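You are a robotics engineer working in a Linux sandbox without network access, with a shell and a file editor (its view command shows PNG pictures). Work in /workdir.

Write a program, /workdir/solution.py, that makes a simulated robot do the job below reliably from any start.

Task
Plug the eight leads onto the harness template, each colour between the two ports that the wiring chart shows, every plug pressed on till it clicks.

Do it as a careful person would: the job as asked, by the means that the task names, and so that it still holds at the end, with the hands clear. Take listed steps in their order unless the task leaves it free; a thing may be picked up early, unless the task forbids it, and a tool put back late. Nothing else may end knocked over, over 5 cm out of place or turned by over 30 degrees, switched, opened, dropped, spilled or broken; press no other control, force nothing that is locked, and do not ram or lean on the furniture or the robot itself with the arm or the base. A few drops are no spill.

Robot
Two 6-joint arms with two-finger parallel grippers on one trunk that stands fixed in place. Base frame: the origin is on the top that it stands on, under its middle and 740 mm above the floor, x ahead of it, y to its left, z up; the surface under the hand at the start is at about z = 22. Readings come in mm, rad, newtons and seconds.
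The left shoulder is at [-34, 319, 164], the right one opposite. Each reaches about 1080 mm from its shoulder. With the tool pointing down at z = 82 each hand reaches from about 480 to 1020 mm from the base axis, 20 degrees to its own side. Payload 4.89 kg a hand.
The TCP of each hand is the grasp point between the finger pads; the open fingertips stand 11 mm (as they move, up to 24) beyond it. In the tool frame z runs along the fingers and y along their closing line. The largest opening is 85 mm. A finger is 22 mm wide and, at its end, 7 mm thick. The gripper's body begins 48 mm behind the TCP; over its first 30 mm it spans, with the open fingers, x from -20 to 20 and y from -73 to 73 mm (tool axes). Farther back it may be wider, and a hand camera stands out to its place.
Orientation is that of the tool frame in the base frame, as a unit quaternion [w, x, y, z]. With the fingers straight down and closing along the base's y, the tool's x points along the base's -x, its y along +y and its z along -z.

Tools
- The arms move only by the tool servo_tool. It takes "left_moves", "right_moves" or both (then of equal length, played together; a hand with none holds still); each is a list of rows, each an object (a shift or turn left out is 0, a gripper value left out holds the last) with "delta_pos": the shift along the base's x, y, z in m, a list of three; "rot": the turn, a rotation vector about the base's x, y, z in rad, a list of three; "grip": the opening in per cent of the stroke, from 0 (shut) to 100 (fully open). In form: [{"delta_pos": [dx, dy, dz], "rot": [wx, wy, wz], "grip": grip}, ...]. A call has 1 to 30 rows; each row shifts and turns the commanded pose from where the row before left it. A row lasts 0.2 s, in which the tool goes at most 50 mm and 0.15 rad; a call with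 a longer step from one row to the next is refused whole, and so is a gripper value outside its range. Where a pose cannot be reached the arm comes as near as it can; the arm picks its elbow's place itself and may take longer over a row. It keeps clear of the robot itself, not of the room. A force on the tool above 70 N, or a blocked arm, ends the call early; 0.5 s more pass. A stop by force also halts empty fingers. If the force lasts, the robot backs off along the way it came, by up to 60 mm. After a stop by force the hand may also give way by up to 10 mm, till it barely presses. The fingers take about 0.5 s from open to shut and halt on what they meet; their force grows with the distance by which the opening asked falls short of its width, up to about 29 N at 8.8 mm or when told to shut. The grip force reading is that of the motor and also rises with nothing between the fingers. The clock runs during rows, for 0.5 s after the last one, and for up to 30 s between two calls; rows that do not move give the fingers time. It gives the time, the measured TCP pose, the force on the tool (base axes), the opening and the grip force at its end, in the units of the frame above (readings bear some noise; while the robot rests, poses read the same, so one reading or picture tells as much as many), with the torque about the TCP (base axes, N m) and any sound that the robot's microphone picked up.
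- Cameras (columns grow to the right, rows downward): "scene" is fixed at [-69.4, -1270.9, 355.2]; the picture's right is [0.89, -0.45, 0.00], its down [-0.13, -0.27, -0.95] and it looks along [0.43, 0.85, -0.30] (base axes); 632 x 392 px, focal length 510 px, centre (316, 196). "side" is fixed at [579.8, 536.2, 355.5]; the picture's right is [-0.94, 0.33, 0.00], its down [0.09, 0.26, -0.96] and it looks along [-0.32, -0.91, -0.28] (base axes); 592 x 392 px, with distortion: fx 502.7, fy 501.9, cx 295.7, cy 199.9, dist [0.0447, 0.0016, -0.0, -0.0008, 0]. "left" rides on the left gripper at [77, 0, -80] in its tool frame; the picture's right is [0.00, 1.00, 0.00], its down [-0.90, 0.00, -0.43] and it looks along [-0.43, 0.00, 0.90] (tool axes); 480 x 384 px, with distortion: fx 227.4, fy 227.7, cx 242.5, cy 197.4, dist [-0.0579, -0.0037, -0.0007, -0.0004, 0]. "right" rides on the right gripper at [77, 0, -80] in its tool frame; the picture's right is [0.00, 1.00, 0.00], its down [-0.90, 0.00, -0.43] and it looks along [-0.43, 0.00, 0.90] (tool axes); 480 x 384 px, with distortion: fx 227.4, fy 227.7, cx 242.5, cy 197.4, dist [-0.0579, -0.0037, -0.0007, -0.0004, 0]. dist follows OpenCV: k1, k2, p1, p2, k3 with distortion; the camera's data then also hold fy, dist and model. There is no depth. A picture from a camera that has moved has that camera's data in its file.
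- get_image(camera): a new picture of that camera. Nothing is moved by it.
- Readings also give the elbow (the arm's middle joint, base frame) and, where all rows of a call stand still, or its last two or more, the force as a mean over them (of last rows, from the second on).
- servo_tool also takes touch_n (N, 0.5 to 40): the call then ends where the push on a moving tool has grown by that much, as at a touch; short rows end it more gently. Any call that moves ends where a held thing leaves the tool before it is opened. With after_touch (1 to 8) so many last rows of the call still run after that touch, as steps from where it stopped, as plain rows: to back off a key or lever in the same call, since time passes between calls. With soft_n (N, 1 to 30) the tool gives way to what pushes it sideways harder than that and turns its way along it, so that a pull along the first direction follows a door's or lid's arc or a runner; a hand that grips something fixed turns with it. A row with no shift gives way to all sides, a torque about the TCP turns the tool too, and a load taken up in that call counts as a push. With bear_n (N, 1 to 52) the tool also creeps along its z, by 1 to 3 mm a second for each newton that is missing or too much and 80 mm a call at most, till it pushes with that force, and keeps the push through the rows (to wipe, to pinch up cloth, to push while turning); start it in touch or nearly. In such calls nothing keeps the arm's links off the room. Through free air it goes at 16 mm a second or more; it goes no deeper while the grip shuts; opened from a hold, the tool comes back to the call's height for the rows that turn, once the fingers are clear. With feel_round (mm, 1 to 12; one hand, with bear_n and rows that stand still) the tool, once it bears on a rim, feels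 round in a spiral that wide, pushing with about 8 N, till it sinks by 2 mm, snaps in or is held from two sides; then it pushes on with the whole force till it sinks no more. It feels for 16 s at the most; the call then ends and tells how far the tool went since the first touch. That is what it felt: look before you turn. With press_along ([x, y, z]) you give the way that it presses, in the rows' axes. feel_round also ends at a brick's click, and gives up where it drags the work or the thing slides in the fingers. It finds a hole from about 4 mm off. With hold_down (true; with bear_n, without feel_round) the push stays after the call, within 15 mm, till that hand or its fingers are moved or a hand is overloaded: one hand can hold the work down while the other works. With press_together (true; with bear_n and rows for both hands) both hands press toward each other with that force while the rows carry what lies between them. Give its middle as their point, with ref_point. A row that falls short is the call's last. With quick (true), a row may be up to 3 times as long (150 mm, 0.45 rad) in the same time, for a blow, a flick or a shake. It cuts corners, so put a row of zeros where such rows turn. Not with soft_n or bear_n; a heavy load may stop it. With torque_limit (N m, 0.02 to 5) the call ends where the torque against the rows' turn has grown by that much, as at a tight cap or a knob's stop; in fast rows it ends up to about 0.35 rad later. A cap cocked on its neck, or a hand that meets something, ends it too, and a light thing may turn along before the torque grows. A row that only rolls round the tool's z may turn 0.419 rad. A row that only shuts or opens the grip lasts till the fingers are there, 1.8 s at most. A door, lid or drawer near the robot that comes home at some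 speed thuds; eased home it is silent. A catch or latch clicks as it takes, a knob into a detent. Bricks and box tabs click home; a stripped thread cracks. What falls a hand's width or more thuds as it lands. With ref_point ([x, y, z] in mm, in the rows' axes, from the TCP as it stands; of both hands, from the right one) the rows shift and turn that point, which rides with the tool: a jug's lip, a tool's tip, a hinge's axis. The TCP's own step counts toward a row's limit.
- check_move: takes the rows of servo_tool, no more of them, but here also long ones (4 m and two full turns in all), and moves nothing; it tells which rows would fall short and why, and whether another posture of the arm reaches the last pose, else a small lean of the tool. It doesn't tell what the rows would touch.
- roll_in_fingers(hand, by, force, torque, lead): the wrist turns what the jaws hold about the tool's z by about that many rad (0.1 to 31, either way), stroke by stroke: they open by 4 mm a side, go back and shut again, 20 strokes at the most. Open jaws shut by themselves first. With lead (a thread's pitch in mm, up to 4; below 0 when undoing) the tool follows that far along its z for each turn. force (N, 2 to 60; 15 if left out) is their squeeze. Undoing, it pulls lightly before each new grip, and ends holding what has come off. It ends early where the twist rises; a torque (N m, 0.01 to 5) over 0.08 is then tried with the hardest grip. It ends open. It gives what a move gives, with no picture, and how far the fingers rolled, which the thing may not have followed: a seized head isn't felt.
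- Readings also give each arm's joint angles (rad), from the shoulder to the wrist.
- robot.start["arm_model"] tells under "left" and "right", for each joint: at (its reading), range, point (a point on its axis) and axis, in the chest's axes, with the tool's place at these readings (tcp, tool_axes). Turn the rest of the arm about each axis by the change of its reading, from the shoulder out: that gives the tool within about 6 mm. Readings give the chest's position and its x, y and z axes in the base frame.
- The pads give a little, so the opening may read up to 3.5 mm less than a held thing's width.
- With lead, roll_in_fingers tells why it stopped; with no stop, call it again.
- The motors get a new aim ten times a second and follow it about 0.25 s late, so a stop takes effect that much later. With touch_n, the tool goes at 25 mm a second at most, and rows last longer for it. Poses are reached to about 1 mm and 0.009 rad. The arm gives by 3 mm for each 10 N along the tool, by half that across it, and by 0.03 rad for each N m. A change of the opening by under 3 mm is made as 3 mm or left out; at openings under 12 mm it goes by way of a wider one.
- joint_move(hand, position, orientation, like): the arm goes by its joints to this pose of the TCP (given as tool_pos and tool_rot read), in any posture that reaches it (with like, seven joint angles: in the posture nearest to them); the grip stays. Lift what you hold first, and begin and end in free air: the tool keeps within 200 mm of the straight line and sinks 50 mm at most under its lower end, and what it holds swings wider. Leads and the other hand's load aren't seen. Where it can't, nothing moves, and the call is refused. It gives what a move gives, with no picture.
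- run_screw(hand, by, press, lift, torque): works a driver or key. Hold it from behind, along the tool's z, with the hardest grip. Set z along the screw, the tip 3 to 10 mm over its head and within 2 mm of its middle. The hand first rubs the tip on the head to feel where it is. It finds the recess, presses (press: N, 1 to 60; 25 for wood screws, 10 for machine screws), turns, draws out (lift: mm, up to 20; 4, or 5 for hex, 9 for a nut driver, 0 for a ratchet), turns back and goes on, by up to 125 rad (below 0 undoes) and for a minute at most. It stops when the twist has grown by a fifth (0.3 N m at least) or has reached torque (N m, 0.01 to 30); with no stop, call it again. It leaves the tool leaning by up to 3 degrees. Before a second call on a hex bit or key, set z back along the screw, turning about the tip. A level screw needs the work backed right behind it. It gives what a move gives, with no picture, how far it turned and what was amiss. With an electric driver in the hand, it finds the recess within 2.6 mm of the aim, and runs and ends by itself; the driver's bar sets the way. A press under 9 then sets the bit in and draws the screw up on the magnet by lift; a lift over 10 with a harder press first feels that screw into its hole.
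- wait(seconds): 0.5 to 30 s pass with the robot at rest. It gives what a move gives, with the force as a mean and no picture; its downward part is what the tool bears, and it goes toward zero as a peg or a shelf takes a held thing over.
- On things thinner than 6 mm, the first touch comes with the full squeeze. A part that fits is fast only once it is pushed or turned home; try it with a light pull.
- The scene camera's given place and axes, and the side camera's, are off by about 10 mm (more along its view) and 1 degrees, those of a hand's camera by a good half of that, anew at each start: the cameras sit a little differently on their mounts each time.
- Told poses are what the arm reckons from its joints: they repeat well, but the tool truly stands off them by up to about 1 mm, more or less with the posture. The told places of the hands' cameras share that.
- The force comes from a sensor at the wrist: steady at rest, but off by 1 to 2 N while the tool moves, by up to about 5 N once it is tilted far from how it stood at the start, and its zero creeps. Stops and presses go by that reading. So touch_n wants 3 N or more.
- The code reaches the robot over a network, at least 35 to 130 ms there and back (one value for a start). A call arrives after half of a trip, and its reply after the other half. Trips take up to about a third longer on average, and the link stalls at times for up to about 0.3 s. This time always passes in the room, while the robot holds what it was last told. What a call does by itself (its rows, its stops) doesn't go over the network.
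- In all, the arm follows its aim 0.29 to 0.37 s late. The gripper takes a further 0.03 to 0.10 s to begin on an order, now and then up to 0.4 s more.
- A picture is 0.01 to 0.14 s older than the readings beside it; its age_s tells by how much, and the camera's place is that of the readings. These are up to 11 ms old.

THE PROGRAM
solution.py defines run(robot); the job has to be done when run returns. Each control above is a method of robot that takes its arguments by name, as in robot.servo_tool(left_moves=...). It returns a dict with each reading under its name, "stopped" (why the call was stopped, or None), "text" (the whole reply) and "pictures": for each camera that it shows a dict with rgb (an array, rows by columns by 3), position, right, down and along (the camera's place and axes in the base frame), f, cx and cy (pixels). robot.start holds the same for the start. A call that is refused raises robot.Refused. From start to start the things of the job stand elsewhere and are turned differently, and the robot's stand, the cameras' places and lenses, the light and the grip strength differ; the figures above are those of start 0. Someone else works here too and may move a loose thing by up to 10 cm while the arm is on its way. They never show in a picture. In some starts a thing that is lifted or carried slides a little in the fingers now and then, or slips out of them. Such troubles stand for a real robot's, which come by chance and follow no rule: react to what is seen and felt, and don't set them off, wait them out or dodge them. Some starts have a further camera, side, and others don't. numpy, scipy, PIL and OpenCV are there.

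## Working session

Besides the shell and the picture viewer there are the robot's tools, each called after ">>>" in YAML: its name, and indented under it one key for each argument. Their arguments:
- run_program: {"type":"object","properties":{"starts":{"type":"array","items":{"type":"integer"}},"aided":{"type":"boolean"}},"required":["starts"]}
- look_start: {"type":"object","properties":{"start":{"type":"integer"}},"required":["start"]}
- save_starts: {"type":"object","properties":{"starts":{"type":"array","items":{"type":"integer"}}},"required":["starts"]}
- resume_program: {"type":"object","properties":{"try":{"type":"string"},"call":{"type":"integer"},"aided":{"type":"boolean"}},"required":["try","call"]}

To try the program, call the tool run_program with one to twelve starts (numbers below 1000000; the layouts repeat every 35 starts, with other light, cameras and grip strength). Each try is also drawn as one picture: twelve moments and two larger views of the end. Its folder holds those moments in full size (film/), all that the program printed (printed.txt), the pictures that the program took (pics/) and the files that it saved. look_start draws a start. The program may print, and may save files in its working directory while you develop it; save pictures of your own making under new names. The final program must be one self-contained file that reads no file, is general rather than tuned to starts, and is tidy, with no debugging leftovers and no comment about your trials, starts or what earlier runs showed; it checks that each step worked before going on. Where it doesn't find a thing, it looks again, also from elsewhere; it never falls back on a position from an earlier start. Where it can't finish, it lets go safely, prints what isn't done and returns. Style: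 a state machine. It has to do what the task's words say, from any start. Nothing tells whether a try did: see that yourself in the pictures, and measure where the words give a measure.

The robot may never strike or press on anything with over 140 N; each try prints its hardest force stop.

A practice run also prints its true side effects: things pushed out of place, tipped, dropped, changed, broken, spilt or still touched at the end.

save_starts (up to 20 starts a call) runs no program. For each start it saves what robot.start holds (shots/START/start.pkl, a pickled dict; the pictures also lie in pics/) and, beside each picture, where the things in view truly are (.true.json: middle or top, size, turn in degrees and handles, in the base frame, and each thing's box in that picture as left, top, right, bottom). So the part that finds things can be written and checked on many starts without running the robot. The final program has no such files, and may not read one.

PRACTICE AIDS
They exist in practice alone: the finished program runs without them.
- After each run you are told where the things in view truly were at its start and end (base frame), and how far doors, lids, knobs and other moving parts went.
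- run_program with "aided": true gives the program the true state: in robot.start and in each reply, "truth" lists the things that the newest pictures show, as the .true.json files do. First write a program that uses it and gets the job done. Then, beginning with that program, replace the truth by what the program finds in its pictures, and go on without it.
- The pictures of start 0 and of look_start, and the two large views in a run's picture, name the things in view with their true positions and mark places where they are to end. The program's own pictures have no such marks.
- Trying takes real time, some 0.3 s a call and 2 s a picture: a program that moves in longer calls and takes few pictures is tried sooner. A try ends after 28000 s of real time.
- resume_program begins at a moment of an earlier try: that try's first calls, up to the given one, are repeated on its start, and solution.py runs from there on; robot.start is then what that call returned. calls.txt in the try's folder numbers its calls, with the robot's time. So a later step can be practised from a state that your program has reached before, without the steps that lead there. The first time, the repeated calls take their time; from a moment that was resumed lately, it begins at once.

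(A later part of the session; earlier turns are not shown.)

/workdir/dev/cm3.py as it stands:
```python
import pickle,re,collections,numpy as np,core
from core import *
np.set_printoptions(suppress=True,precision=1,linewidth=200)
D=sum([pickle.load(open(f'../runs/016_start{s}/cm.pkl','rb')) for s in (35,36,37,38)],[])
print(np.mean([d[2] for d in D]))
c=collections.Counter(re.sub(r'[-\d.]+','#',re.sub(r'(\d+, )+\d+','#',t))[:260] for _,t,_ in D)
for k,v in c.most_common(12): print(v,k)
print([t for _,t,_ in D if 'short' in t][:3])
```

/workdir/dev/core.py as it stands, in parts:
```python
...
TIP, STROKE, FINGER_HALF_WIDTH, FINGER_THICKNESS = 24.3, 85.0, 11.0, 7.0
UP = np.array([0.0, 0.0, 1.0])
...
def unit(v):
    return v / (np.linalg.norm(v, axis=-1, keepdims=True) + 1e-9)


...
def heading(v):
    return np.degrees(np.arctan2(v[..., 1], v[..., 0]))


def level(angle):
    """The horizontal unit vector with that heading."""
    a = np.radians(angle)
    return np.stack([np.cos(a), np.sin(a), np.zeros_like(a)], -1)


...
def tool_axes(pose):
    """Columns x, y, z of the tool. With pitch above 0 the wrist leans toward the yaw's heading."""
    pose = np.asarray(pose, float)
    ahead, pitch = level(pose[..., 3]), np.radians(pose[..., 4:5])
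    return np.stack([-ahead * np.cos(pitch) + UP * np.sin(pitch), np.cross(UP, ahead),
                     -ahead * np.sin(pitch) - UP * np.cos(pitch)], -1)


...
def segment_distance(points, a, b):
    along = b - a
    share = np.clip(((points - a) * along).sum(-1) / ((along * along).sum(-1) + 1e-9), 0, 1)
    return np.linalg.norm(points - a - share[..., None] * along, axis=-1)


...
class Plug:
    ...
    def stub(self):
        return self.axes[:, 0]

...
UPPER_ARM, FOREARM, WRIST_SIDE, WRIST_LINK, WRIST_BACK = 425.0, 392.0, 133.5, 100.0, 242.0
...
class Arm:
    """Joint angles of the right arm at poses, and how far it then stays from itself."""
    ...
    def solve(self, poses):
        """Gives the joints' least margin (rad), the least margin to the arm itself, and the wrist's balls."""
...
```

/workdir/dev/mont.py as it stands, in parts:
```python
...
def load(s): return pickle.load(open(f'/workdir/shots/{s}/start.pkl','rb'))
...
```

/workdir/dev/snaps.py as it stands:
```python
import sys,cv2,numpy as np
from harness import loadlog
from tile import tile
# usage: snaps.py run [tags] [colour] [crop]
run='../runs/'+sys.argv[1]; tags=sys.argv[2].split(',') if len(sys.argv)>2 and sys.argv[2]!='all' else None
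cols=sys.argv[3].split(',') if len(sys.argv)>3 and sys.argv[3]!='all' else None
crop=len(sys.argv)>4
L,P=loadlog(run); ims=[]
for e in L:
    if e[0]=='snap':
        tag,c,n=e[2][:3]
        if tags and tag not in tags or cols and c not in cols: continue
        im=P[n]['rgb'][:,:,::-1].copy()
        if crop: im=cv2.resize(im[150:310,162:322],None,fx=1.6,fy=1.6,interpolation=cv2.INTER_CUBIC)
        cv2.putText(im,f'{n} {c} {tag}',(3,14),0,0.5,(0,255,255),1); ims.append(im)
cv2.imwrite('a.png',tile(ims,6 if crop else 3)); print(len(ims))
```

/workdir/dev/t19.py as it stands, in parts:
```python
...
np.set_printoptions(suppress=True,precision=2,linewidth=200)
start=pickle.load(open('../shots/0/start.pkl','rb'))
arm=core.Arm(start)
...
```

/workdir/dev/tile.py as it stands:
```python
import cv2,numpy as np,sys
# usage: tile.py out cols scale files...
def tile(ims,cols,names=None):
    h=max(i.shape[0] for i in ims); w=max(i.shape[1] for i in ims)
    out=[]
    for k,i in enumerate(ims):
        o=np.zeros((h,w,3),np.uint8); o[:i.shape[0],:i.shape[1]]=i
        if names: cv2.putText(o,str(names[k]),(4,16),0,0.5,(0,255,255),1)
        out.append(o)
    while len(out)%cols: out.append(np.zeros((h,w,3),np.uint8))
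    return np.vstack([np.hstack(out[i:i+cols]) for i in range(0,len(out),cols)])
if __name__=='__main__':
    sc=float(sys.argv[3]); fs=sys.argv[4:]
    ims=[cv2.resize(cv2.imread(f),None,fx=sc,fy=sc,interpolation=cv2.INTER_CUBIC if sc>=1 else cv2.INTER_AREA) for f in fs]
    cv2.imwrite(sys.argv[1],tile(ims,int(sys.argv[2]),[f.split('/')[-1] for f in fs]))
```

```bash
cd /workdir/dev; cat >> cm3.py <<'E'
start=pickle.load(open('../shots/0/start.pkl','rb')); arm=Arm(start)
def geo(poses):
    axes, tips = tool_axes(poses), poses[:, :3] - arm.shoulder
    tool_x, tool_y, tool_z = np.moveaxis(axes, -1, 0)
    wrist = tips - (WRIST_BACK + TIP) * tool_z
    radius = np.linalg.norm(wrist[:, :2], axis=1)
    first = np.radians(heading(wrist)) - np.arcsin(WRIST_SIDE / np.maximum(radius, WRIST_SIDE))
    out = level(np.degrees(first)); side = np.cross(UP, out); link = unit(np.cross(tool_z, side))
    knuckle = wrist - WRIST_LINK * link
    x, z = (knuckle * out).sum(1), knuckle[:, 2]
    bend = np.clip((x * x + z * z - UPPER_ARM ** 2 - FOREARM ** 2) / (2 * UPPER_ARM * FOREARM), -1, 1)
    third = np.arccos(bend)
    second = np.pi / 2 - np.arctan2(z, x) - np.arctan2(FOREARM * np.sin(third), UPPER_ARM + FOREARM * bend)
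    elbow = 138*side + UPPER_ARM * (out * np.sin(second)[:, None] + UP * np.cos(second)[:, None])
    return elbow+arm.shoulder,wrist+arm.shoulder,knuckle+arm.shoulder,side
ok=[];bad=[]
for i,(poses,t,_) in enumerate(D):
    m=re.search(r'\(row (\d+): ([^;]*)',t)
    if m: n=int(m[1])-1; ok.append(poses[:n]); bad.append((poses[n],m[2],i//500))
    else: ok.append(poses)
ok=np.vstack(ok)
for p,w,s in sorted(bad,key=lambda b:b[1]):
    e,wr,k,_=geo(p[None]); print(w[19:],s,p,'own',arm.solve(p[None])[1],'elbow',e[0],'wrist',wr[0],'kn',k[0])
e,wr,k,sd=geo(ok)
import matplotlib; matplotlib.use('Agg'); import matplotlib.pyplot as plt
fig,ax=plt.subplots(1,2,figsize=(16,8))
B=geo(np.array([b[0] for b in bad])); own=arm.solve(np.array([b[0] for b in bad]))[1]
for a,j in zip(ax,(0,1)):
    a.scatter((e,wr)[j][:,0],(e,wr)[j][:,1],s=1,c='g'); 
    a.scatter(B[j][:,0],B[j][:,1],s=20,c=['r' if 'other' in b[1] else ('k' if o>8 else 'b') for b,o in zip(bad,own)]); a.set_aspect(1); a.grid()
plt.savefig('a.png',dpi=70)
print(start['left_elbow'])
E
python cm3.py 2>&1 | tail -58; grep -n left ../runs/015_start2/calls.txt | head -3
```

```text
the other arm 0 [171.  175.1  89.6 142.3   2.8] own [45.5] elbow [  -7.8 -219.8  557.7] wrist [160.7 183.1 355.6] kn [123.   90.4 356.9]
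the other arm 0 [172.2 158.5  66.  188.4  -5.3] own [49.] elbow [   6.1 -216.1  557.9] wrist [196.3 162.  331.2] kn [152.4  72.3 336.4]
the other arm 0 [155.2 206.9  65.5 128.    7.7] own [43.7] elbow [  -7.  -180.   534.9] wrist [133.1 235.1 329.4] kn [102.2 140.3 336.9]
the other arm 0 [162.8 196.8  65.4 -20.5  -8. ] own [42.9] elbow [ -11.  -195.4  543.7] wrist [128.  209.8 329.1] kn [ 96.5 114.9 329.7]
the other arm 0 [192.6 184.5  57.8 -73.   -3.3] own [45.8] elbow [  11.  -189.5  543.7] wrist [188.1 199.3 323.6] kn [147.7 108.  328. ]
the other arm 1 [144.2  16.   29.   91.8  36.1] own [40.4] elbow [  -1.9 -191.4  543. ] wrist [139.2 172.8 244.2] kn [110.2  95.2 300.1]
the other arm 1 [169.3 182.9  49.3  64.9  -5.4] own [46.8] elbow [  -1.4 -209.4  553.3] wrist [158.7 160.4 314.4] kn [120.2  68.6 305.1]
the other arm 1 [171.1 203.2 200.   46.7  14.2] own [49.2] elbow [  12.7 -189.   543.6] wrist [215.8 250.6 458.2] kn [175.9 162.  481.4]
the other arm 1 [164.3 186.7  98.1 202.8  18. ] own [39.9] elbow [ -31.8 -241.4  563.2] wrist [ 88.4 154.7 351.3] kn [ 61.   60.7 331.3]
the other arm 1 [197.4 195.   67.4 205.2  11.1] own [43.1] elbow [  -4.5 -207.5  551.8] wrist [150.8 173.1 328.7] kn [114.4  81.  314.5]
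the other arm 2 [161.  175.9  27.3 -44.4  -6. ] own [44.2] elbow [  -2.  -186.1  539.7] wrist [141.1 195.3 292.2] kn [107.1 101.4 296.5]
the other arm 2 [151.9  69.5 291.8 103.8  48.3] own [36.3] elbow [ -19.6 -183.5  534.7] wrist [104.6 262.8 468.8] kn [ 86.2 194.  539. ]
the other arm 2 [185.2 188.9 122.4 217.5  14.3] own [43.1] elbow [ -23.4 -250.5  569. ] wrist [133.  148.9 380.4] kn [ 98.3  57.5 359.2]
the other arm 2 [203.1 176.6  36.5 123.5  17. ] own [40.] elbow [   8.9 -158.   522.4] wrist [160.  241.6 291.1] kn [126.2 149.2 309. ]
the other arm 2 [163.3 183.5  79.9 135.9  -2.2] own [47.9] elbow [  -3.  -216.6  556.9] wrist [170.7 176.3 346. ] kn [131.2  84.4 344.6]
the other arm 2 [168.5 189.3  82.5  14.    5.5] own [49.] elbow [   7.5 -202.   550.5] wrist [193.3 195.5 347.5] kn [152.  104.6 353.5]
the other arm 2 [155.4 209.6 200.  123.6  16.6] own [40.6] elbow [ -20.4 -192.7  540.2] wrist [113.2 273.1 455.1] kn [ 87.1 178.5 474.4]
the other arm 3 [180.8 217.2 135.2  34.4  15.7] own [50.7] elbow [  30.3 -164.8  529.6] wrist [240.5 258.  391.5] kn [198.1 170.6 415.3]
the other arm 3 [165.  153.6  85.  189.6  -1.5] own [47.5] elbow [  -8.4 -235.2  565. ] wrist [171.7 154.8 351.2] kn [130.7  63.6 352.6]
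the robot's body 0 [ 250.1 -348.1   54.8   89.7   -0.8] own [-5.] elbow [-188.  -173.4  442.2] wrist [ 250.1 -351.7  321.1] kn [ 157.1 -314.9  321.6]
the robot's body 0 [ 253.  -422.1   23.8 -121.4  -11.7] own [-9.] elbow [ -94.  -195.7  518.5] wrist [ 281.1 -376.1  284.5] kn [ 190.6 -333.7  286.8]
the robot's body 0 [ 169.1 -211.4   35.2  -65.7    9.9] own [-6.2] elbow [-251.6 -350.8  476.8] wrist [ 188.  -253.2  297.5] kn [  90.6 -275.8  300.9]
the robot's body 0 [194.5  59.2  57.7 187.8  39.4] own [25.4] elbow [ -45.1 -259.5  567.6] wrist [ 26.9  36.2 263.4] kn [  5.6 -57.4 235.5]
the robot's body 0 [ 197.9 -440.8   30.8 -185.5  -17.1] own [-5.3] elbow [ -33.9 -129.1  490. ] wrist [ 275.8 -448.3  285.3] kn [ 207.3 -379.2  308.3]
the robot's body 0 [ 197.7 -198.5   93.4  -52.8   30.3] own [-1.3] elbow [-174.4 -260.7  509.5] wrist [ 278.8 -305.4  323.5] kn [ 186.1 -297.2  360. ]
the robot's body 0 [ 241.4 -414.6  182.3    0.8    1.8] own [6.1] elbow [-104.5  -78.   399.9] wrist [ 249.8 -414.5  448.5] kn [ 176.6 -346.3  450.7]
the robot's body 0 [ 336.3 -208.9   28.4  169.    55.7] own [-6.3] elbow [ 156.3 -123.6  484.2] wrist [ 120.4 -166.8  178.4] kn [  66.  -222.6  115.8]
the robot's body 0 [ 249.7 -462.5   99.3 -107.6   -6.2] own [4.] elbow [-73.8 -78.8 419.7] wrist [ 258.4 -435.1  364.1] kn [ 189.6 -362.7  358.8]
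the robot's body 1 [ 159.5 -104.8   59.7  -23.5  -36.8] own [25.8] elbow [ -72.  -378.4  588.9] wrist [ 13.  -41.3 272.8] kn [ -10.  -137.7  285.7]
the robot's body 1 [ 295.3 -695.    64.  -196.1   38. ] own [-7.9] elbow [ 236.7 -289.7  553.2] wrist [ 137.8 -649.5  273.9] kn [ 163.1 -552.8  272. ]
the robot's body 1 [ 180.  -187.   187.8  190.5   56. ] own [-7.8] elbow [-122.4 -623.4  517.7] wrist [ -37.1 -227.3  336.7] kn [ -54.5 -312.9  288.1]
the robot's body 1 [170.6  22.6  35.5 193.   34. ] own [32.] elbow [ -46.7 -278.5  574.2] wrist [ 25.4 -10.8 256.3] kn [   2.  -103.5  226.8]
the robot's body 2 [ 187.6 -510.9   36.6 -164.2  -18.3] own [-2.2] elbow [  24.3 -123.   495.9] wrist [ 268.  -488.1  289.5] kn [ 211.9 -405.9  299.9]
the robot's body 2 [ 147.3 -189.1   71.4  135.9  -19. ] own [0.8] elbow [-243.7 -347.3  483.7] wrist [ 209.5 -249.2  323.2] kn [ 113.7 -270.9  341.7]
the robot's body 2 [ 406.7 -188.8   99.9 -113.4   56.4] own [-5.9] elbow [  35.2 -256.6  579.2] wrist [ 318.5 -392.3  247.3] kn [ 227.8 -350.4  250.8]
the robot's body 2 [ 181.8 -249.3   58.    88.3   -1.3] own [-1.4] elbow [-279.7 -355.6  447.2] wrist [ 181.6 -255.5  324.2] kn [  84.1 -277.6  323.6]
the robot's body 2 [ 206.8 -575.9  276.5   76.3   20.4] own [41.1] elbow [ 60.2 -40.9 400.5] wrist [ 228.8 -485.6  526.1] kn [ 194.  -396.5  496.9]
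the robot's body 2 [ 195.3 -134.3   57.5  -80.1   28.2] own [-4.7] elbow [-202.2 -323.8  512.9] wrist [ 216.9 -258.5  292. ] kn [ 118.3 -274.9  292.5]
the robot's body 2 [ 325.9 -607.6  201.2   89.8   64.8] own [0.8] elbow [  38.1 -267.7  583.5] wrist [ 326.6 -366.7  314.6] kn [ 247.  -340.7  259.9]
the robot's body 2 [ 249.3 -355.2  148.3   23.2   -6.2] own [-8.1] elbow [-184.7  -97.9  353.9] wrist [ 223.  -366.4  413.1] kn [ 139.2 -312.3  407.1]
the robot's body 3 [ 368.2 -271.5   97.3 -131.6   35.9] own [-8.1] elbow [-119.1 -149.3  471.2] wrist [ 264.5 -388.4  313. ] kn [ 179.8 -336.7  300.3]
the robot's body 3 [ 165.9 -406.3   98.5  -12.1   49.3] own [-3.7] elbow [  35.6 -243.6  573.8] wrist [ 363.3 -448.5  272.2] kn [ 305.7 -413.4  346.1]
the robot's body 3 [ 299.6 -519.7   96.5   14.6  -18.2] own [-3.4] elbow [131.9 -63.2 423.1] wrist [ 219.  -540.7  349.4] kn [ 200.2 -442.5  351.5]
the robot's body 3 [ 133.4 -691.5   72.3 -193.2   46. ] own [-2.8] elbow [ 285.2 -442.1  549.3] wrist [ -53.2 -647.9  257.3] kn [  15.3 -605.1  316.3]
the robot's body 3 [ 266.6 -345.3   72.    -2.4   -1.6] own [-8.6] elbow [-187.9 -193.3  458.7] wrist [ 259.1 -345.   338.2] kn [ 164.2 -313.7  335.5]
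the robot's body 3 [ 274.1 -478.4   16.4   43.     4.8] own [-6.5] elbow [  13.1 -176.8  535.9] wrist [ 290.6 -463.   281.7] kn [ 220.1 -392.   282. ]
the robot's body 3 [168.3 -73.8  53.5 167.4  37. ] own [24.8] elbow [ -66.1 -352.8  587.4] wrist [ 11.8 -38.7 266.1] kn [ -10.9 -136.1  265.4]
the robot's body 3 [ 275.  -586.6   86.1  -68.2  -19.8] own [-7.3] elbow [ 65.  -85.7 460.5] wrist [ 241.6 -503.   336.8] kn [ 204.  -416.7  303. ]
the robot's body 3 [ 281.3 -599.3   81.6 -158.1   52.8] own [-6.5] elbow [ 250.  -342.   560.8] wrist [  84.5 -678.4  242.6] kn [ 115.4 -613.6  312.2]
the robot's body 3 [ 210.3 -289.2   21.4 -116.3   -5.6] own [-6.3] elbow [-200.7 -312.6  510.7] wrist [ 221.8 -265.9  286.4] kn [ 122.7 -277.9  291.8]
the robot's body 3 [ 189.5 -575.5   32.6 -143.8    8.5] own [-6.1] elbow [ 259.7 -148.6  457.5] wrist [ 157.9 -598.7  296. ] kn [ 178.9 -501.5  307. ]
the robot's body 3 [147.7 -89.7  88.  127.5  54.3] own [23.] elbow [ -54.3 -277.4  571.8] wrist [ 15.9  81.9 243.2] kn [  2.8  10.1 311.5]
the robot's body 3 [ 383.8 -404.2   16.2  128.9   29.4] own [-8.5] elbow [  97.1 -284.2  588.1] wrist [ 301.6 -302.5  248.1] kn [ 208.4 -296.2  212.4]
Traceback (most recent call last):
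  File "/workdir/dev/cm3.py", line 33, in <module>
    import matplotlib; matplotlib.use('Agg'); import matplotlib.pyplot as plt
    ^^^^^^^^^^^^^^^^^
ModuleNotFoundError: No module named 'matplotlib'
```

```bash
cd /workdir/dev; python - <<'E'
s=open('cm3.py').read().split("import matplotlib")[0].replace("    e,wr,k,_=geo(p[None]); print(w[19:],s,p,'own',arm.solve(p[None])[1],'elbow',e[0],'wrist',wr[0],'kn',k[0])","    pass")
s=s.replace("for k,v in c.most_common(12): print(v,k)","").replace("print([t for _,t,_ in D if 'short' in t][:3])","")
s+='''
def pts(poses):
    e,w,k,sd=geo(poses); sh=arm.shoulder+138*sd
    L=[(e+9*sd,55),(e-50*sd,55),(e-111*sd,55)]+[(sh+(e-sh)*t,50) for t in (.4,.55,.7,.85)]+[((e-131*sd)*(1-t)+(k-127*sd)*t,38) for t in (.2,.4,.6,.8)]
    L+=[(k-147*sd,40),(k-80*sd,40),(k,40),(w,40)]
    ax=tool_axes(poses); L+=[(poses[:,:3]-ax[:,:,2]*d,45) for d in (229,170,114)]+[(w+20*-ax[:,:,2],40)]
    return np.stack([l[0] for l in L],1),np.array([l[1] for l in L])
own=arm.solve(np.array([b[0] for b in bad]))[1]
extra=np.array([[299.92,-508.6,235.31,-45.95,-14.88],[285.14,-552.78,219.54,-35.7,-15.08],[276.3,-565.26,203.45,-50.47,-15.16],[222.17,-114.19,48.37,153.61,48.4],[208.69,-91.14,49.63,163.28,44.05]])
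B=np.array([b[0] for b,o in zip(bad,own) if 'body' in b[1] and o>2])
PB,r=pts(np.vstack([B,extra])); PO,_=pts(ok[ok[:,0]<330])
res=[]
for a in range(-90,30,5):
  for b in range(-300,0,10):
    A,Bq=np.array([a,0,0.]),np.array([b,0,900.])
    gb=(segment_distance(PB,A,Bq)-r).min(1)
    if gb.max()-gb.min()>45: continue
    go=(segment_distance(PO,A,Bq)-r).min(1)
    res.append((gb.max()-go.min(),a,b,go.min(),gb))
for x in sorted(res,key=lambda x:x[0])[:6]: print(x)
B=np.array([b[0] for b in bad if 'other' in b[1]]); PB,r=pts(B); PO,_=pts(ok[ok[:,1]>-100]); res=[]
for a in range(0,200,10):
  for b in range(240,340,10):
   for c in (-150,-75,0,75,150):
    A,Bq=np.array([a,b,164.]),np.array([a+c,b,600.])
    gb=(segment_distance(PB,A,Bq)-r).min(1)
    if gb.max()-gb.min()>45: continue
    go=(segment_distance(PO,A,Bq)-r).min(1)
    res.append((gb.max()-go.min(),a,b,c,go.min(),gb))
for x in sorted(res,key=lambda x:x[0])[:3]: print(x)
so=arm.solve(ok)[1]; print(np.percentile(so,[0,0.01,0.1,1]))
'''
open('cm3.py','w').write(s)
E
python cm3.py; grep -m2 -o "left_elbow[^]]*]" ../runs/015_start2/calls.txt; head -c 600 ../runs/015_start2/calls.txt
```

```text
0.18774259829521178
(np.float64(14.319591916184791), -15, -150, np.float64(28.691497840096204), array([38.4, 20. , 18.4, 29.9, 30.9, 32.1, 27.2, 24.6, 25.9, 43. , 42.5, 42.5, 38.3]))
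(np.float64(15.158532267816724), -15, -140, np.float64(25.369578921518382), array([35.7, 21.5, 17.9, 27.3, 28.1, 30.6, 24.7, 21.3, 22.8, 40.5, 40.3, 40.1, 35.8]))
(np.float64(15.196123853522408), -10, -160, np.float64(28.767271349831773), array([37.9, 19.5, 18.7, 29.7, 30.3, 32.7, 26.9, 24.6, 27.2, 44. , 43.4, 41.3, 37.5]))
(np.float64(15.866382000777747), -20, -140, np.float64(27.785875115427174), array([38.8, 20.6, 18.2, 30.2, 31.5, 31.5, 27.6, 24.5, 24.7, 42.1, 41.6, 43.7, 39.1]))
(np.float64(15.978631333692604), -10, -150, np.float64(25.46520120797615), array([35.3, 20.9, 18.1, 27.1, 27.5, 31.1, 24.4, 21.3, 24. , 41.4, 41.1, 38.9, 35. ]))
(np.float64(16.093629416800724), -5, -170, np.float64(28.82502240285912), array([37.4, 19.1, 19.1, 29.4, 29.7, 33.3, 26.5, 24.6, 28.5, 44.9, 44.3, 40.1, 36.6]))
[-12.9  -8.5  -2.4  14.2]
1 2.6 s servo_tool
2 5.8 s servo_tool
3 5.9 s get_image
4 7.7 s servo_tool
5 7.8 s get_image
6 11.1 s servo_tool
7 11.2 s get_image
8 14.3 s servo_tool
9 14.5 s get_image
10 18.1 s servo_tool
11 18.2 s get_image
12 20.8 s servo_tool
13 20.9 s get_image
14 29.0 s servo_tool
15 29.1 s get_image
16 31.2 s servo_tool
17 33.1 s servo_tool
18 34.7 s servo_tool
19 36.1 s servo_tool
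20 38.9 s servo_tool
21 39.0 s get_image
22 41.2 s servo_tool
23 41.3 s get_image
24 43.1 s servo_tool
25 43.2 s get_image
26 44.8 s servo_tool
27 44.9 s get_image
28 48.7 s servo_tool
29 48.8 s get_image
30 50.6 s servo_t
```

```bash
cd /workdir/runs; f(){ sed -n "$(( $2-$3 )),$(( $2 ))p" 015_start$1/trace.txt | grep -v " pic$" | grep -v "op 8[45]" | cut -c1-260; echo; }; f 13 133 14; f 13 156 9; f 13 432 9; f 18 908 9; f 18 931 9; f 0 140 9; f 0 287 9;  f 0 520 9; f 12 940 9; f 2 356 12; f 0 855 12
```

```text
# exam white [413.1 -72.3  11. ] [412.7 -72.5   8.5] t90 top114 stub-155/59 m0.89 [(126, 90), (160, 89), (161, 89)]
# plan white grasp [414.6 -76.7  10.7 114.4  54.5] op 36.0 beta -35.0 stub 155.77 cost 4.7
# == PICK white
97 158.5 10  [406.0, -58.0, 59.7] F [2.42, -3.02, 0.24] M [0.19, 0.16, -0.17] op 36.7 0.1  
98 160.8 7 {'touch_n': 6} [407.2, -58.7, 24.5] F [2.7, -2.3, 1.3] M [0.16, 0.11, -0.12] op 36.7 0.5  
99 161.9 1  [407.2, -58.6, 24.7] F [2.33, -3.06, 1.72] M [0.18, 0.13, -0.13] op 22.8 31.7  
# snap gripped 100
101 163.1 1  [407.2, -58.6, 24.6] F [2.0, -3.01, 0.79] M [0.21, 0.16, -0.13] op 35.5 0.0  
102 164.4 3  [407.1, -59.0, 56.6] F [1.8, -3.0, -0.1] M [0.16, 0.11, -0.11] op 36.0 0.1  
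# !! PICK white the plug lay askew in the fingers

# exam white [417.2 -63.6  11. ] [417.4 -63.3   9.3] t89 top121 stub-149/8 m0.88 [(146, 89), (181, 90), (181, 90)]
# plan white grasp [417.  -62.5  10.6 120.5  54.4] op 36.0 beta -35.0 stub 97.85 cost 7.51
# == PICK white
114 177.9 8  [406.4, -45.2, 60.5] F [2.42, -3.22, 0.19] M [0.19, 0.17, -0.11] op 36.0 0.0  
115 180.2 8 {'touch_n': 6} [407.6, -45.4, 24.0] F [2.2, -2.7, 0.6] M [0.2, 0.2, -0.1] op 36.0 0.1  
116 181.5 1  [407.6, -45.5, 23.9] F [2.0, -2.75, 0.82] M [0.24, 0.17, -0.06] op 0.0 25.6  
# !! PICK white the fingers are empty

# exam yellow [428.  -89.5  11. ] [429.4 -89.7   8.8] t91 top157 stub-114/37 m0.83 [(233, 91), (234, 91), (434, 90)]
# plan yellow grasp [429.1 -89.5  10.9 156.9  55.7] op 36.0 beta -35.0 stub 127.35 cost 7.21
# == PICK yellow
294 502.5 17  [393.6, -96.0, 72.4] F [0.8, -0.4, -0.5] M [-0.01, 0.13, -0.13] op 36.4 0.0  
295 507.0 19  [410.8, -81.5, 59.4] F [2.39, -2.01, 2.48] M [0.2, 0.3, 0.11] op 36.4 0.1  
296 509.1 7 {'touch_n': 6} [410.7, -81.3, 24.3] F [2.7, -2.2, 2.0] M [0.23, 0.35, 0.12] op 36.4 0.0  
297 510.1 1  [410.7, -81.3, 24.1] F [2.16, -1.94, 2.64] M [0.24, 0.37, 0.12] op 0.0 23.3  
# !! PICK yellow the fingers are empty

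# exam purple [ 196.8 -127.6   11. ] [ 195.7 -127.5    8.9] t90 top10 stub-80/22 m0.90 [(151, 90), (151, 91), (279, 89)]
# plan purple grasp [ 196.6 -127.3   11.2    9.7   60.4] op 36.0 beta -30.0 stub -111.93 cost 6.25
# == PICK purple
584 1174.3 9  [218.1, -123.9, 58.2] F [-0.34, 1.13, 3.58] M [0.01, -0.49, 0.06] op 35.9 0.1  ['stops so far: 1, the hardest at 70 N']
585 1176.5 7 {'touch_n': 6} [217.2, -123.4, 23.4] F [-0.3, 0.8, 4.2] M [0.05, -0.6, 0.05] op 35.9 0.1  ['stops so far: 1, the hardest at 70 N']
586 1177.8 1  [217.2, -123.4, 23.4] F [-0.01, 0.93, 4.23] M [-0.01, -0.58, 0.1] op 0.0 30.4  ['stops so far: 1, the hardest at 70 N']
# !! PICK purple the fingers are empty

# exam purple [ 172.  -133.6   11. ] [ 171.5 -133.     8.5] t90 top6 stub-83/16 m0.92 [(126, 90), (266, 90), (276, 90)]
# plan purple grasp [ 171.9 -132.9   10.6    6.5   55.5] op 36.0 beta -35.0 stub -105.56 cost 6.53
# == PICK purple
598 1193.7 9  [192.4, -130.8, 59.3] F [-0.1, 0.92, 3.06] M [0.0, -0.39, 0.0] op 36.5 0.1  ['stops so far: 1, the hardest at 70 N']
599 1196.0 7 {'touch_n': 6} [191.7, -130.7, 24.5] F [-0.3, 0.8, 3.2] M [-0.01, -0.48, 0.07] op 36.9 0.1  ['stops so far: 1, the hardest at 70 N']
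600 1197.2 1  [191.4, -130.9, 24.2] F [-0.01, 0.79, 3.3] M [-0.02, -0.38, 0.02] op 0.0 31.0  ['stops so far: 1, the hardest at 70 N']
# !! PICK purple the fingers are empty

# exam blue [ 453.7 -135.9   11. ] [ 454.2 -135.9    9.4] t92 top75 stub164/15 m0.73 [(428, 92), (580, 92), (585, 1)]
# plan blue grasp [ 454.5 -134.6   11.2   74.8   61.6] op 36.0 beta -30.0 stub 104.96 cost 6.25
# == PICK blue
99 173.8 14  [460.6, -113.8, 58.1] F [-1.23, 0.62, -3.38] M [-0.49, 0.06, 0.13] op 36.0 0.1  
100 176.1 8 {'touch_n': 6} [459.7, -114.1, 23.0] F [-1.4, 0.8, -3.3] M [-0.44, 0.03, 0.19] op 36.0 0.0  
101 177.3 1  [459.9, -114.1, 22.8] F [-1.6, 1.03, -2.91] M [-0.42, -0.01, 0.24] op 0.0 24.1  
# !! PICK blue the fingers are empty

# exam white [366.5 -59.1  11. ] [365.6 -58.7   9.5] t89 top36 stub-54/32 m0.88 [(149, 89), (173, 90), (178, 90)]
# plan white grasp [366.5 -58.   11.7  36.4  64.4] op 36.0 beta -25.0 stub -121.96 cost 5.9
# == PICK white
193 347.9 11  [384.0, -44.4, 57.4] F [-1.15, 0.95, -4.6] M [-0.43, 0.45, 0.2] op 36.3 0.0  
194 350.1 8 {'touch_n': 6} [383.4, -45.6, 22.3] F [-1.1, 0.3, -4.8] M [-0.39, 0.45, 0.14] op 36.3 0.0  
195 351.4 1  [383.7, -45.6, 22.7] F [-2.05, 0.18, -3.05] M [-0.38, 0.35, 0.21] op 0.0 23.4  
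# !! PICK white the fingers are empty

# exam red [ 233.8 -129.3   11. ] [ 233.6 -129.8    8.4] t92 top19 stub107/42 m0.79 [(298, 92), (365, 90), (465, 87)]
# plan red grasp [ 234.1 -129.6   11.5   18.9   61.9] op 36.0 beta -30.0 stub 132.18 cost 6.25
# == PICK red
346 618.6 20  [254.5, -122.3, 58.3] F [-1.12, 0.24, -4.58] M [-0.21, 0.55, 0.05] op 36.3 0.0  ['stops so far: 1, the hardest at 70 N']
347 620.8 8 {'touch_n': 6} [254.8, -122.1, 22.7] F [-1.3, 1.1, -4.7] M [-0.3, 0.51, 0.2] op 36.3 0.0  ['stops so far: 1, the hardest at 70 N']
348 621.9 1  [254.9, -122.1, 23.0] F [-1.25, -0.16, -3.29] M [-0.19, 0.4, 0.11] op 1.3 28.7  ['stops so far: 1, the hardest at 70 N']
# !! PICK red the fingers are empty

# exam purple [ 206.4 -124.    11. ] [ 205.2 -123.6    9.2] t91 top4 stub-85/29 m0.89 [(161, 91), (279, 89), (279, 89)]
# plan purple grasp [ 206.2 -123.5   11.8    4.3   65.5] op 36.0 beta -25.0 stub -118.66 cost 5.91
# == PICK purple
622 1137.2 11  [228.9, -122.0, 56.3] F [2.97, 0.54, 2.06] M [0.01, -0.06, 0.08] op 36.1 0.1  
623 1139.2 7 {'touch_n': 6} [228.3, -122.3, 23.0] F [1.9, 0.5, 3.0] M [0.02, -0.19, 0.08] op 36.1 0.1  
624 1140.3 1  [228.3, -122.3, 23.0] F [2.53, 0.48, 2.85] M [0.03, -0.08, 0.08] op 0.0 27.8  
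# !! PICK purple the fingers are empty

# exam white [448.9 -95.8  11. ] [448.4 -94.6   9.7] t90 top7 stub-83/49 m0.87 [(146, 90), (170, 89), (171, 89)]
# plan white grasp [446.6 -94.9   7.9 186.8 -34.8] op 36.0 beta 55.0 stub 24.23 cost 6.86
# == PICK white
239 440.1 20  [460.4, -92.3, 62.4] F [-0.85, 0.58, 0.28] M [-0.1, -0.23, 0.04] op 36.5 0.0  
240 442.2 7 {'touch_n': 6} [460.3, -93.3, 28.2] F [0.0, 0.0, 0.0] M [-0.04, -0.03, 0.0] op 36.5 0.2  
241 443.4 1  [460.6, -93.3, 29.1] F [0.53, 0.81, 2.0] M [-0.04, 0.04, 0.01] op 24.9 33.5  
# snap gripped 242
243 444.6 1  [460.7, -93.1, 28.2] F [0.22, 0.32, 0.37] M [-0.1, -0.02, 0.04] op 36.5 0.0  
244 446.0 3  [460.4, -93.2, 60.2] F [-0.3, 0.8, 0.1] M [-0.13, -0.08, 0.04] op 36.5 0.0  
# !! PICK white the plug lay askew in the fingers

# exam red [ 369. -579.   11.] [ 365.7 -579.4    9.2] t92 top-78 stub10/28 m0.63 [(614, 92), (679, 1), (842, 89)]
# plan red grasp [ 366.  -580.5   11.5  -78.4   62.2] op 36.0 beta -30.0 stub 117.69 cost 7.35
# == PICK red
549 991.2 15  [370.7, -601.0, 57.5] F [0.08, -0.6, -0.89] M [0.08, 0.06, 0.08] op 36.3 0.0  ['stops so far: 1, the hardest at 70 N']
550 993.2 7 {'touch_n': 6} [370.5, -601.7, 23.6] F [1.9, -1.2, 3.8] M [0.17, -0.11, -0.12] op 37.3 1.2  ['stops so far: 1, the hardest at 70 N']
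551 994.3 1  [370.5, -602.7, 23.2] F [0.24, -2.6, 2.55] M [0.17, 0.08, 0.02] op 21.4 28.8  ['stops so far: 1, the hardest at 70 N']
# snap gripped 552
553 995.4 1  [369.7, -602.0, 22.1] F [0.01, -1.03, 0.33] M [0.0, 0.05, 0.06] op 36.0 0.0  ['stops so far: 1, the hardest at 70 N']
554 996.6 3  [369.6, -602.0, 54.6] F [-0.7, -1.2, -1.2] M [0.18, 0.01, -0.08] op 36.0 0.1  ['stops so far: 1, the hardest at 70 N']
# !! PICK red the plug lay askew in the fingers
```

```bash
cd /workdir/dev; cat > st1.py <<'E'
import re,sys,glob,collections
run=sys.argv[1]
for f in sorted(glob.glob(f'../runs/{run}_start*/trace.txt')):
    L=[l[2:].strip() for l in open(f) if l.startswith('#')]
    out=[]; cur=''
    for l in L:
        w=l.split()
        if w[0]=='exam':
            m=re.search(r' t(\d+) top(\S+) stub(\S+)/(\S+) m(\S+)',l)
            last=('none' if not m else 'S' if int(m[1])<25 else 'H' if int(m[1])>150 else f'L{m[4]}' if 65<int(m[1])<115 else f'T{m[1]}')
            if w[1]!=cur: out.append('\n  '+w[1]); cur=w[1]
            out.append(last)
        elif w[0]=='plan': out.append('[b%s%s]'%(re.search(r'beta (\S+)',l)[1].split('.')[0],'' if 'port' in l else ' aside'))
        elif w[0]=='layout': out.append('LAY(%s,%s)'%(w[1],w[2]))
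        elif w[0]=='==' and w[1]=='PRESS': out.append('OK')
        elif w[0]=='!!': out.append('!'+w[1]+':'+' '.join(w[-2:]))
        elif w[0]=='whole': out.append('w'+w[1])
    print(f.split('/')[2],' '.join(out[:140]))
E
python st1.py 015
```

```text
015_start0 w0.51 w0.0 w0.77 
  blue S [b0] LAY(1,6) OK L15 [b-30 aside] !PICK:are empty L-13 [b-35 aside] S [b0] OK w0.7 
  white S [b0] LAY(1,6) OK L32 [b-25 aside] !PICK:are empty L11 [b-25 aside] S [b0] OK 
  green S [b-0] LAY(1,6) OK S [b-0] OK 
  red L-73 [b0 aside] L42 [b-30 aside] !PICK:are empty w0.85 
  yellow L6 S [b0] LAY(1,6) !LAY_OUT:30 entries w0.4 w0.82 
  red L73 L24 [b-30 aside] w0.83 L72 L41 [b-30 aside] w0.88 L72 L39 [b-35] LAY(1,6) !PLUG_IN:its pin w0.42 
  yellow S [b0] LAY(1,6) !LAY_OUT:is caught w0.26 w0.64 
  red S [b0] LAY(1,6) OK L28 [b-30 aside] !PICK:the fingers L10 [b-30 aside] !PICK:is caught w0.58 
  purple S [b0] LAY(1,6) OK L15 [b60 aside] S [b-15] OK w0.4 
  yellow S [b0] LAY(1,6) !LAY_OUT:is caught S [b0] LAY(1,6) !LAY_OUT:is caught w0.0 
  orange S [b15] LAY(1,6) OK L58 [b-35 aside] S [b-0] OK w0.0 
  black S [b-0] LAY(1,6) OK S [b-15] OK
015_start12 
  red S [b0] LAY(1,6) OK S [b-0] OK 
  white S [b15] LAY(1,6) OK S [b-15] OK w0.0 w0.66 
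  blue S [b-0] LAY(1,6) OK L54 [b-20 aside] !PICK:is caught !SET_ASIDE:is caught L55 [b0 aside] !SET_ASIDE:is caught L47 !LOCATE:got at w0.75 
  green S [b-0] LAY(1,6) OK S [b-0] OK w0.83 
  black S [b0] LAY(1,6) OK L45 [b0 aside] L-68 [b-25] !BRING:is caught L-15 [b-25 aside] !SET_ASIDE:is caught L-15 [b-25 aside] S [b-15] OK w0.68 
  orange S [b0] LAY(1,6) OK S [b-15] !BRING:fell short T27 [b-0] OK w0.79 
  purple S [b0] LAY(1,6) OK L29 [b-25 aside] !PICK:are empty L15 [b-35 aside] S [b-15] OK 
  yellow S [b0] LAY(1,6) OK L49 [b-35 aside] S [b-0] OK
015_start13 
  white S [b-0] LAY(1,6) OK L59 [b-35 aside] !PICK:the fingers L8 [b-35 aside] !PICK:are empty L16 [b-35 aside] S [b-0] OK 
  red L16 S S [b-0] LAY(1,6) OK L76 [b-25 aside] S [b-0] OK 
  yellow S [b0] LAY(1,6) OK L37 [b-35 aside] !PICK:are empty L19 [b55 aside] S [b-0] OK w0.82 
  black S [b0] LAY(1,6) OK S [b-15] OK 
  orange S [b25] LAY(1,6) OK L31 [b0 aside] L31 [b-30 aside] S [b0] OK w0.1 w0.82 
  purple S [b-0] LAY(1,6) OK L9 [b0 aside] L9 [b-35 aside] !PICK:fell short L7 [b-35 aside] !PICK:fell short L5 [b-35 aside] S [b-15] OK w0.13 w0.55 
  green S [b0] LAY(1,6) OK S [b0] OK w0.16 
  blue S [b15] LAY(1,6) OK S [b0] OK
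015_start17 !READ_CHART:fell short
015_start18 w0.47 w0.7 
  blue S [b0] LAY(1,6) OK !PRESS:not click w0.76 
  white S [b15] LAY(1,6) OK L5 [b-25 aside] !LOCATE:got at !LOCATE:got at !LOCATE:got at !LOCATE:got at w0.0 w0.0 w0.67 
  green S [b-0] LAY(1,6) OK S [b-0] OK 
  red S [b0] LAY(1,6) OK S [b-15] OK w0.0 w0.26 
  blue S [b-0] LAY(1,6) !LAY_OUT:is caught w0.79 
  yellow S [b0] LAY(1,6) OK T25 [b-0] OK w0.0 w0.26 
  blue S [b-0] LAY(1,6) !LAY_OUT:is caught S [b-0] LAY(1,6) !LAY_OUT:is caught !SET_ASIDE:is caught w0.82 
  orange S [b0] LAY(1,6) OK S [b0] OK w0.0 w0.26 
  purple S [b-0] LAY(1,6) OK L22 [b-30 aside] !PICK:are empty L16 [b-35 aside] !PICK:are empty L2 [b-30 aside] S [b-15] OK w0.89 
  black L56 L-68 [b0 aside] w0.81 L66 L63 [b60 aside] w0.87 L33 S [b0] LAY(1,6) OK L62 [b-25 aside] S [b15] OK
015_start2 w0.76 
  red S [b15] LAY(1,6) OK S [b-15] OK w0.38 
  black S [b-0] LAY(1,6) OK L68 [b-25 aside] S [b-15] OK w0.59 
  white S [b-0] LAY(1,6) OK L49 [b55 aside] !PICK:the fingers L22 [b60 aside] S [b15] OK w0.13 w0.0 w0.67 
  blue S [b0] LAY(1,6) OK L67 [b-35 aside] S [b-0] OK w0.33 w0.08 
  orange S [b25] LAY(1,6) OK S [b-15] !BRING:fell short S [b-15] !BRING:fell short S [b-15] !BRING:fell short S [b-15] OK w0.38 w0.07 w0.88 
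  purple L-1 S [b0] LAY(1,6) OK L-8 [b60 aside] S [b-15] OK w0.19 w0.16 
  green S [b0] LAY(1,6) OK S [b-0] OK w0.17 
  yellow L10 S [b0] LAY(1,6) OK H [b55 aside] !SET_ASIDE:plug down !LOCATE:got at !LOCATE:got at !LOCATE:got at
015_start3 
  red S [b-0] !PICK:way down 
  white S [b15] LAY(1,6) OK S [b-0] !PICK:way down S [b0] !PICK:way down S [b0] OK 
  yellow S [b0] LAY(1,6) OK !LOCATE:got at !LOCATE:got at !LOCATE:got at !LOCATE:got at w0.79 
  blue S [b-0] LAY(1,6) OK S [b-15] OK w0.66 
  green S [b0] LAY(1,6) OK S [b-0] OK w0.83 
  purple S [b-0] LAY(1,6) OK S [b-15] OK w0.82 
  red S S [b15 aside] S [b15] LAY(1,6) OK H [b55 aside] !SET_ASIDE:plug down H [b55 aside] !SET_ASIDE:plug down H !LOCATE:got at w0.59 
  orange S [b0] LAY(1,6) !LAY_OUT:30 entries !SET_ASIDE:is caught 
  black S [b-0] LAY(1,6) OK L30 [b0 aside] L21 [b60 aside] !SET_ASIDE:is caught L25 [b0 aside] L23 [b55 aside] !SET_ASIDE:is caught L10 [b0 aside] L16 [b60] !BRING:is caught S [b15] OK 
  orange L85 !LOCATE:got at L74 !LOCATE:got at
015_start7 w0.61 
  white S [b-0] LAY(1,6) OK S [b-0] OK w0.83 
  red S [b0] LAY(1,6) !LAY_OUT:fell short !SET_ASIDE:fell short !LOCATE:fell short !LOCATE:fell short w0.47 w0.72 
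  green S [b0] LAY(1,6) OK S [b0] OK w0.64 
  purple S [b-0] LAY(1,6) OK L10 [b0 aside] L8 [b-35 aside] !PICK:fell short L9 [b-35 aside] !PICK:fell short L7 [b-35 aside] !PICK:fell short L6 [b-35 aside] !PICK:fell short w0.61 
  blue S S [b45] LAY(1,6) !LAY_OUT:is caught w0.71 
  yellow S [b-0] LAY(1,6) OK !LOCATE:got at S [b0] OK !LOCATE:got at w0.0 !LOCATE:got at w0.74 
  orange S [b-0] LAY(1,6) OK S [b-15] OK 
  black S [b-0] LAY(1,6) !LAY_OUT:30 entries !SET_ASIDE:fell short !LOCATE:fell short !LOCATE:fell short !LOCATE:fell short !LOCATE:fell short !FINISH:fell short !FINISH:fell short !FINISH:fell short !FINISH:fell short !FINISH:fell short !FINISH:fell short !FINISH:fell short !FINISH:fell short !FINISH:fell short !FINISH:fell short !FINISH:fell short !FINISH:fell short !FINISH:fell short !FINISH:fell short !FINISH:fell short !FINISH:fell short !FINISH:fell short !FINISH:fell short !FINISH:fell short !FINISH:fell short !FINISH:fell short !FINISH:fell short !FINISH:fell short !FINISH:fell short !FINISH:fell short !FINISH:fell short !FINISH:fell short !FINISH:fell short !FINISH:fell short !FINISH:fell short !FINISH:fell short !FINISH:fell short !FINISH:fell short !FINISH:fell short !FINISH:fell short !FINISH:fell short !FINISH:fell short !FINISH:fell short !FINISH:fell short !FINISH:fell short !FINISH:fell short !FINISH:fell short !FINISH:fell short !FINISH:fell short !FINISH:fell short !FINISH:fell short !FINISH:fell short !FINISH:fell short !FINISH:fell short !FINISH:fell short !FINISH:fell short !FINISH:fell short !FINISH:fell short
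```

```bash
cd /workdir/dev; python snaps.py 015_start18 all blue
```

```text
16
```

View /workdir/dev/a.png

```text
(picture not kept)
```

```bash
cd /workdir/runs; sed -n "75,125p" 015_start18/trace.txt | grep -v " pic$" | cut -c1-250
```

```text
64 100.8 5  [338.2, -659.3, 95.0] F [-0.3, 0.4, -0.5] M [-0.08, -0.03, 0.0] op 85.1 0.2  
# exam blue [ 276.8 -634.2   11. ] [ 277.9 -634.5   11.9] t1 top-54 stub29/-0 m0.90 [(148, 1), (392, 90), (417, 91)]
# plan blue grasp [ 277.9 -634.5    4.9   28.6    0.1] op 30.0 beta 0.0 stub 0.0 cost 0.1 port switch b yaw 5.62 astray 0.0 cost 0.66 spot [500.4 -80.2   0. ]
# == PICK blue
66 103.4 5  [278.3, -633.9, 64.8] F [0.05, -0.03, -0.18] M [-0.03, 0.03, 0.0] op 30.0 0.1  
67 105.8 8 {'touch_n': 6} [277.9, -634.7, 28.8] F [-0.2, 0.1, 0.5] M [-0.01, -0.03, 0.02] op 30.0 0.0  
68 107.0 1  [277.9, -634.7, 28.7] F [-0.19, -0.14, 0.31] M [0.04, -0.02, 0.01] op 16.0 38.8  
# snap gripped 69
70 109.7 2 {'touch_n': 7} [282.7, -632.2, 70.6] F [-0.3, 0.0, -0.8] M [-0.01, -0.07, 0.0] op 16.0 38.2  
# == LAY_OUT blue
# layout 1 6 52.0
71 127.5 9 {'touch_n': 7} [527.9, -668.8, 405.0] F [-0.3, 0.0, -0.7] M [-0.03, -0.03, -0.01] op 16.0 38.7  
# snap peeled 72
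73 133.8 27  [495.9, -87.3, 405.6] F [-0.28, -0.09, -0.49] M [0.03, -0.02, 0.02] op 16.0 38.6  
# snap hanging 74
75 137.2 12  [496.8, -85.7, 328.2] F [-0.07, -0.06, -0.19] M [-0.03, -0.03, 0.02] op 16.0 38.9  
76 150.5 8 {'touch_n': 7} [352.2, -313.5, 184.4] F [0.3, 0.4, 0.2] M [-0.07, 0.02, 0.01] op 16.0 39.3  
# snap dragged 77
78 154.5 15  [352.5, -313.5, 92.1] F [0.07, 0.15, -0.13] M [-0.04, 0.0, 0.02] op 16.0 38.9  
# == PLUG_IN blue
# snap hover 79
80 156.4 5 {'touch_n': 5} [352.4, -313.3, 67.8] F [-0.4, -0.2, 1.2] M [0.04, -0.01, 0.01] op 16.0 38.7  
81 166.0 3 {'bear_n': 23.34, 'feel_round': 4, 'press_along': [0, 0, -1]} [355.8, -310.7, 61.6] F [0.22, 0.38, 8.5] M [0.01, -0.07, 0.03] op 15.6 38.7 stopped in row 3 (right hand): it sank and bears again, or is held from two sides ['the right tool w
# felt [2.6 0.6 6.2] 
# snap felt 82
83 167.4 1  [355.8, -310.7, 61.6] F [-0.41, -0.37, 0.07] M [0.05, -0.07, 0.0] op 26.4 0.0  
84 168.8 3  [355.7, -311.8, 93.7] F [0.0, -0.1, -0.6] M [0.0, -0.01, -0.01] op 26.4 0.0  
# == PRESS blue
85 170.2 3  [352.8, -313.4, 85.7] F [0.04, -0.2, -0.03] M [0.02, 0.01, 0.03] op 0.0 31.1  
86 172.1 8 {'touch_n': 5} [353.1, -313.4, 76.0] F [-0.3, 0.3, 1.4] M [-0.06, -0.02, 0.03] op 0.0 29.4 stopped in row 6 (right hand): TOUCH 
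# top 5.55
87 173.7 4 {'bear_n': 22, 'press_along': [0, 0, -1]} [353.6, -313.2, 75.7] F [-2.6, -0.12, 17.33] M [-0.04, 0.14, 0.04] op 0.0 28.9  
88 175.4 4 {'bear_n': 32, 'press_along': [0, 0, -1]} [353.4, -313.5, 75.2] F [-4.92, -0.31, 29.32] M [0.02, 0.25, 0.04] op 0.0 29.1  
89 177.0 4 {'bear_n': 42, 'press_along': [0, 0, -1]} [353.8, -313.9, 75.0] F [-8.41, -1.31, 40.03] M [-0.02, 0.45, -0.02] op 0.0 29.0  
90 178.6 4 {'bear_n': 52, 'press_along': [0, 0, -1]} [353.8, -314.0, 74.9] F [-10.93, -1.63, 49.89] M [0.0, 0.54, 0.0] op 0.0 28.6  
# pressed [-10.9  -1.6  49.9] [ 1.1 -0.8  4.4] 
91 180.2 4  [351.8, -313.0, 82.0] F [-0.5, 0.2, -0.1] M [-0.04, -0.07, 0.0] op 0.0 31.3  
# !! PRESS blue the plug did not click
# == RECOVER blue
# snap trouble 92
93 181.6 1  [351.8, -313.0, 82.0] F [-0.32, -0.18, -0.53] M [0.01, -0.05, -0.01] op 26.0 0.0  
94 183.4 5  [351.2, -312.9, 124.4] F [0.1, 0.1, -0.5] M [-0.02, 0.0, -0.01] op 26.0 0.2  
```

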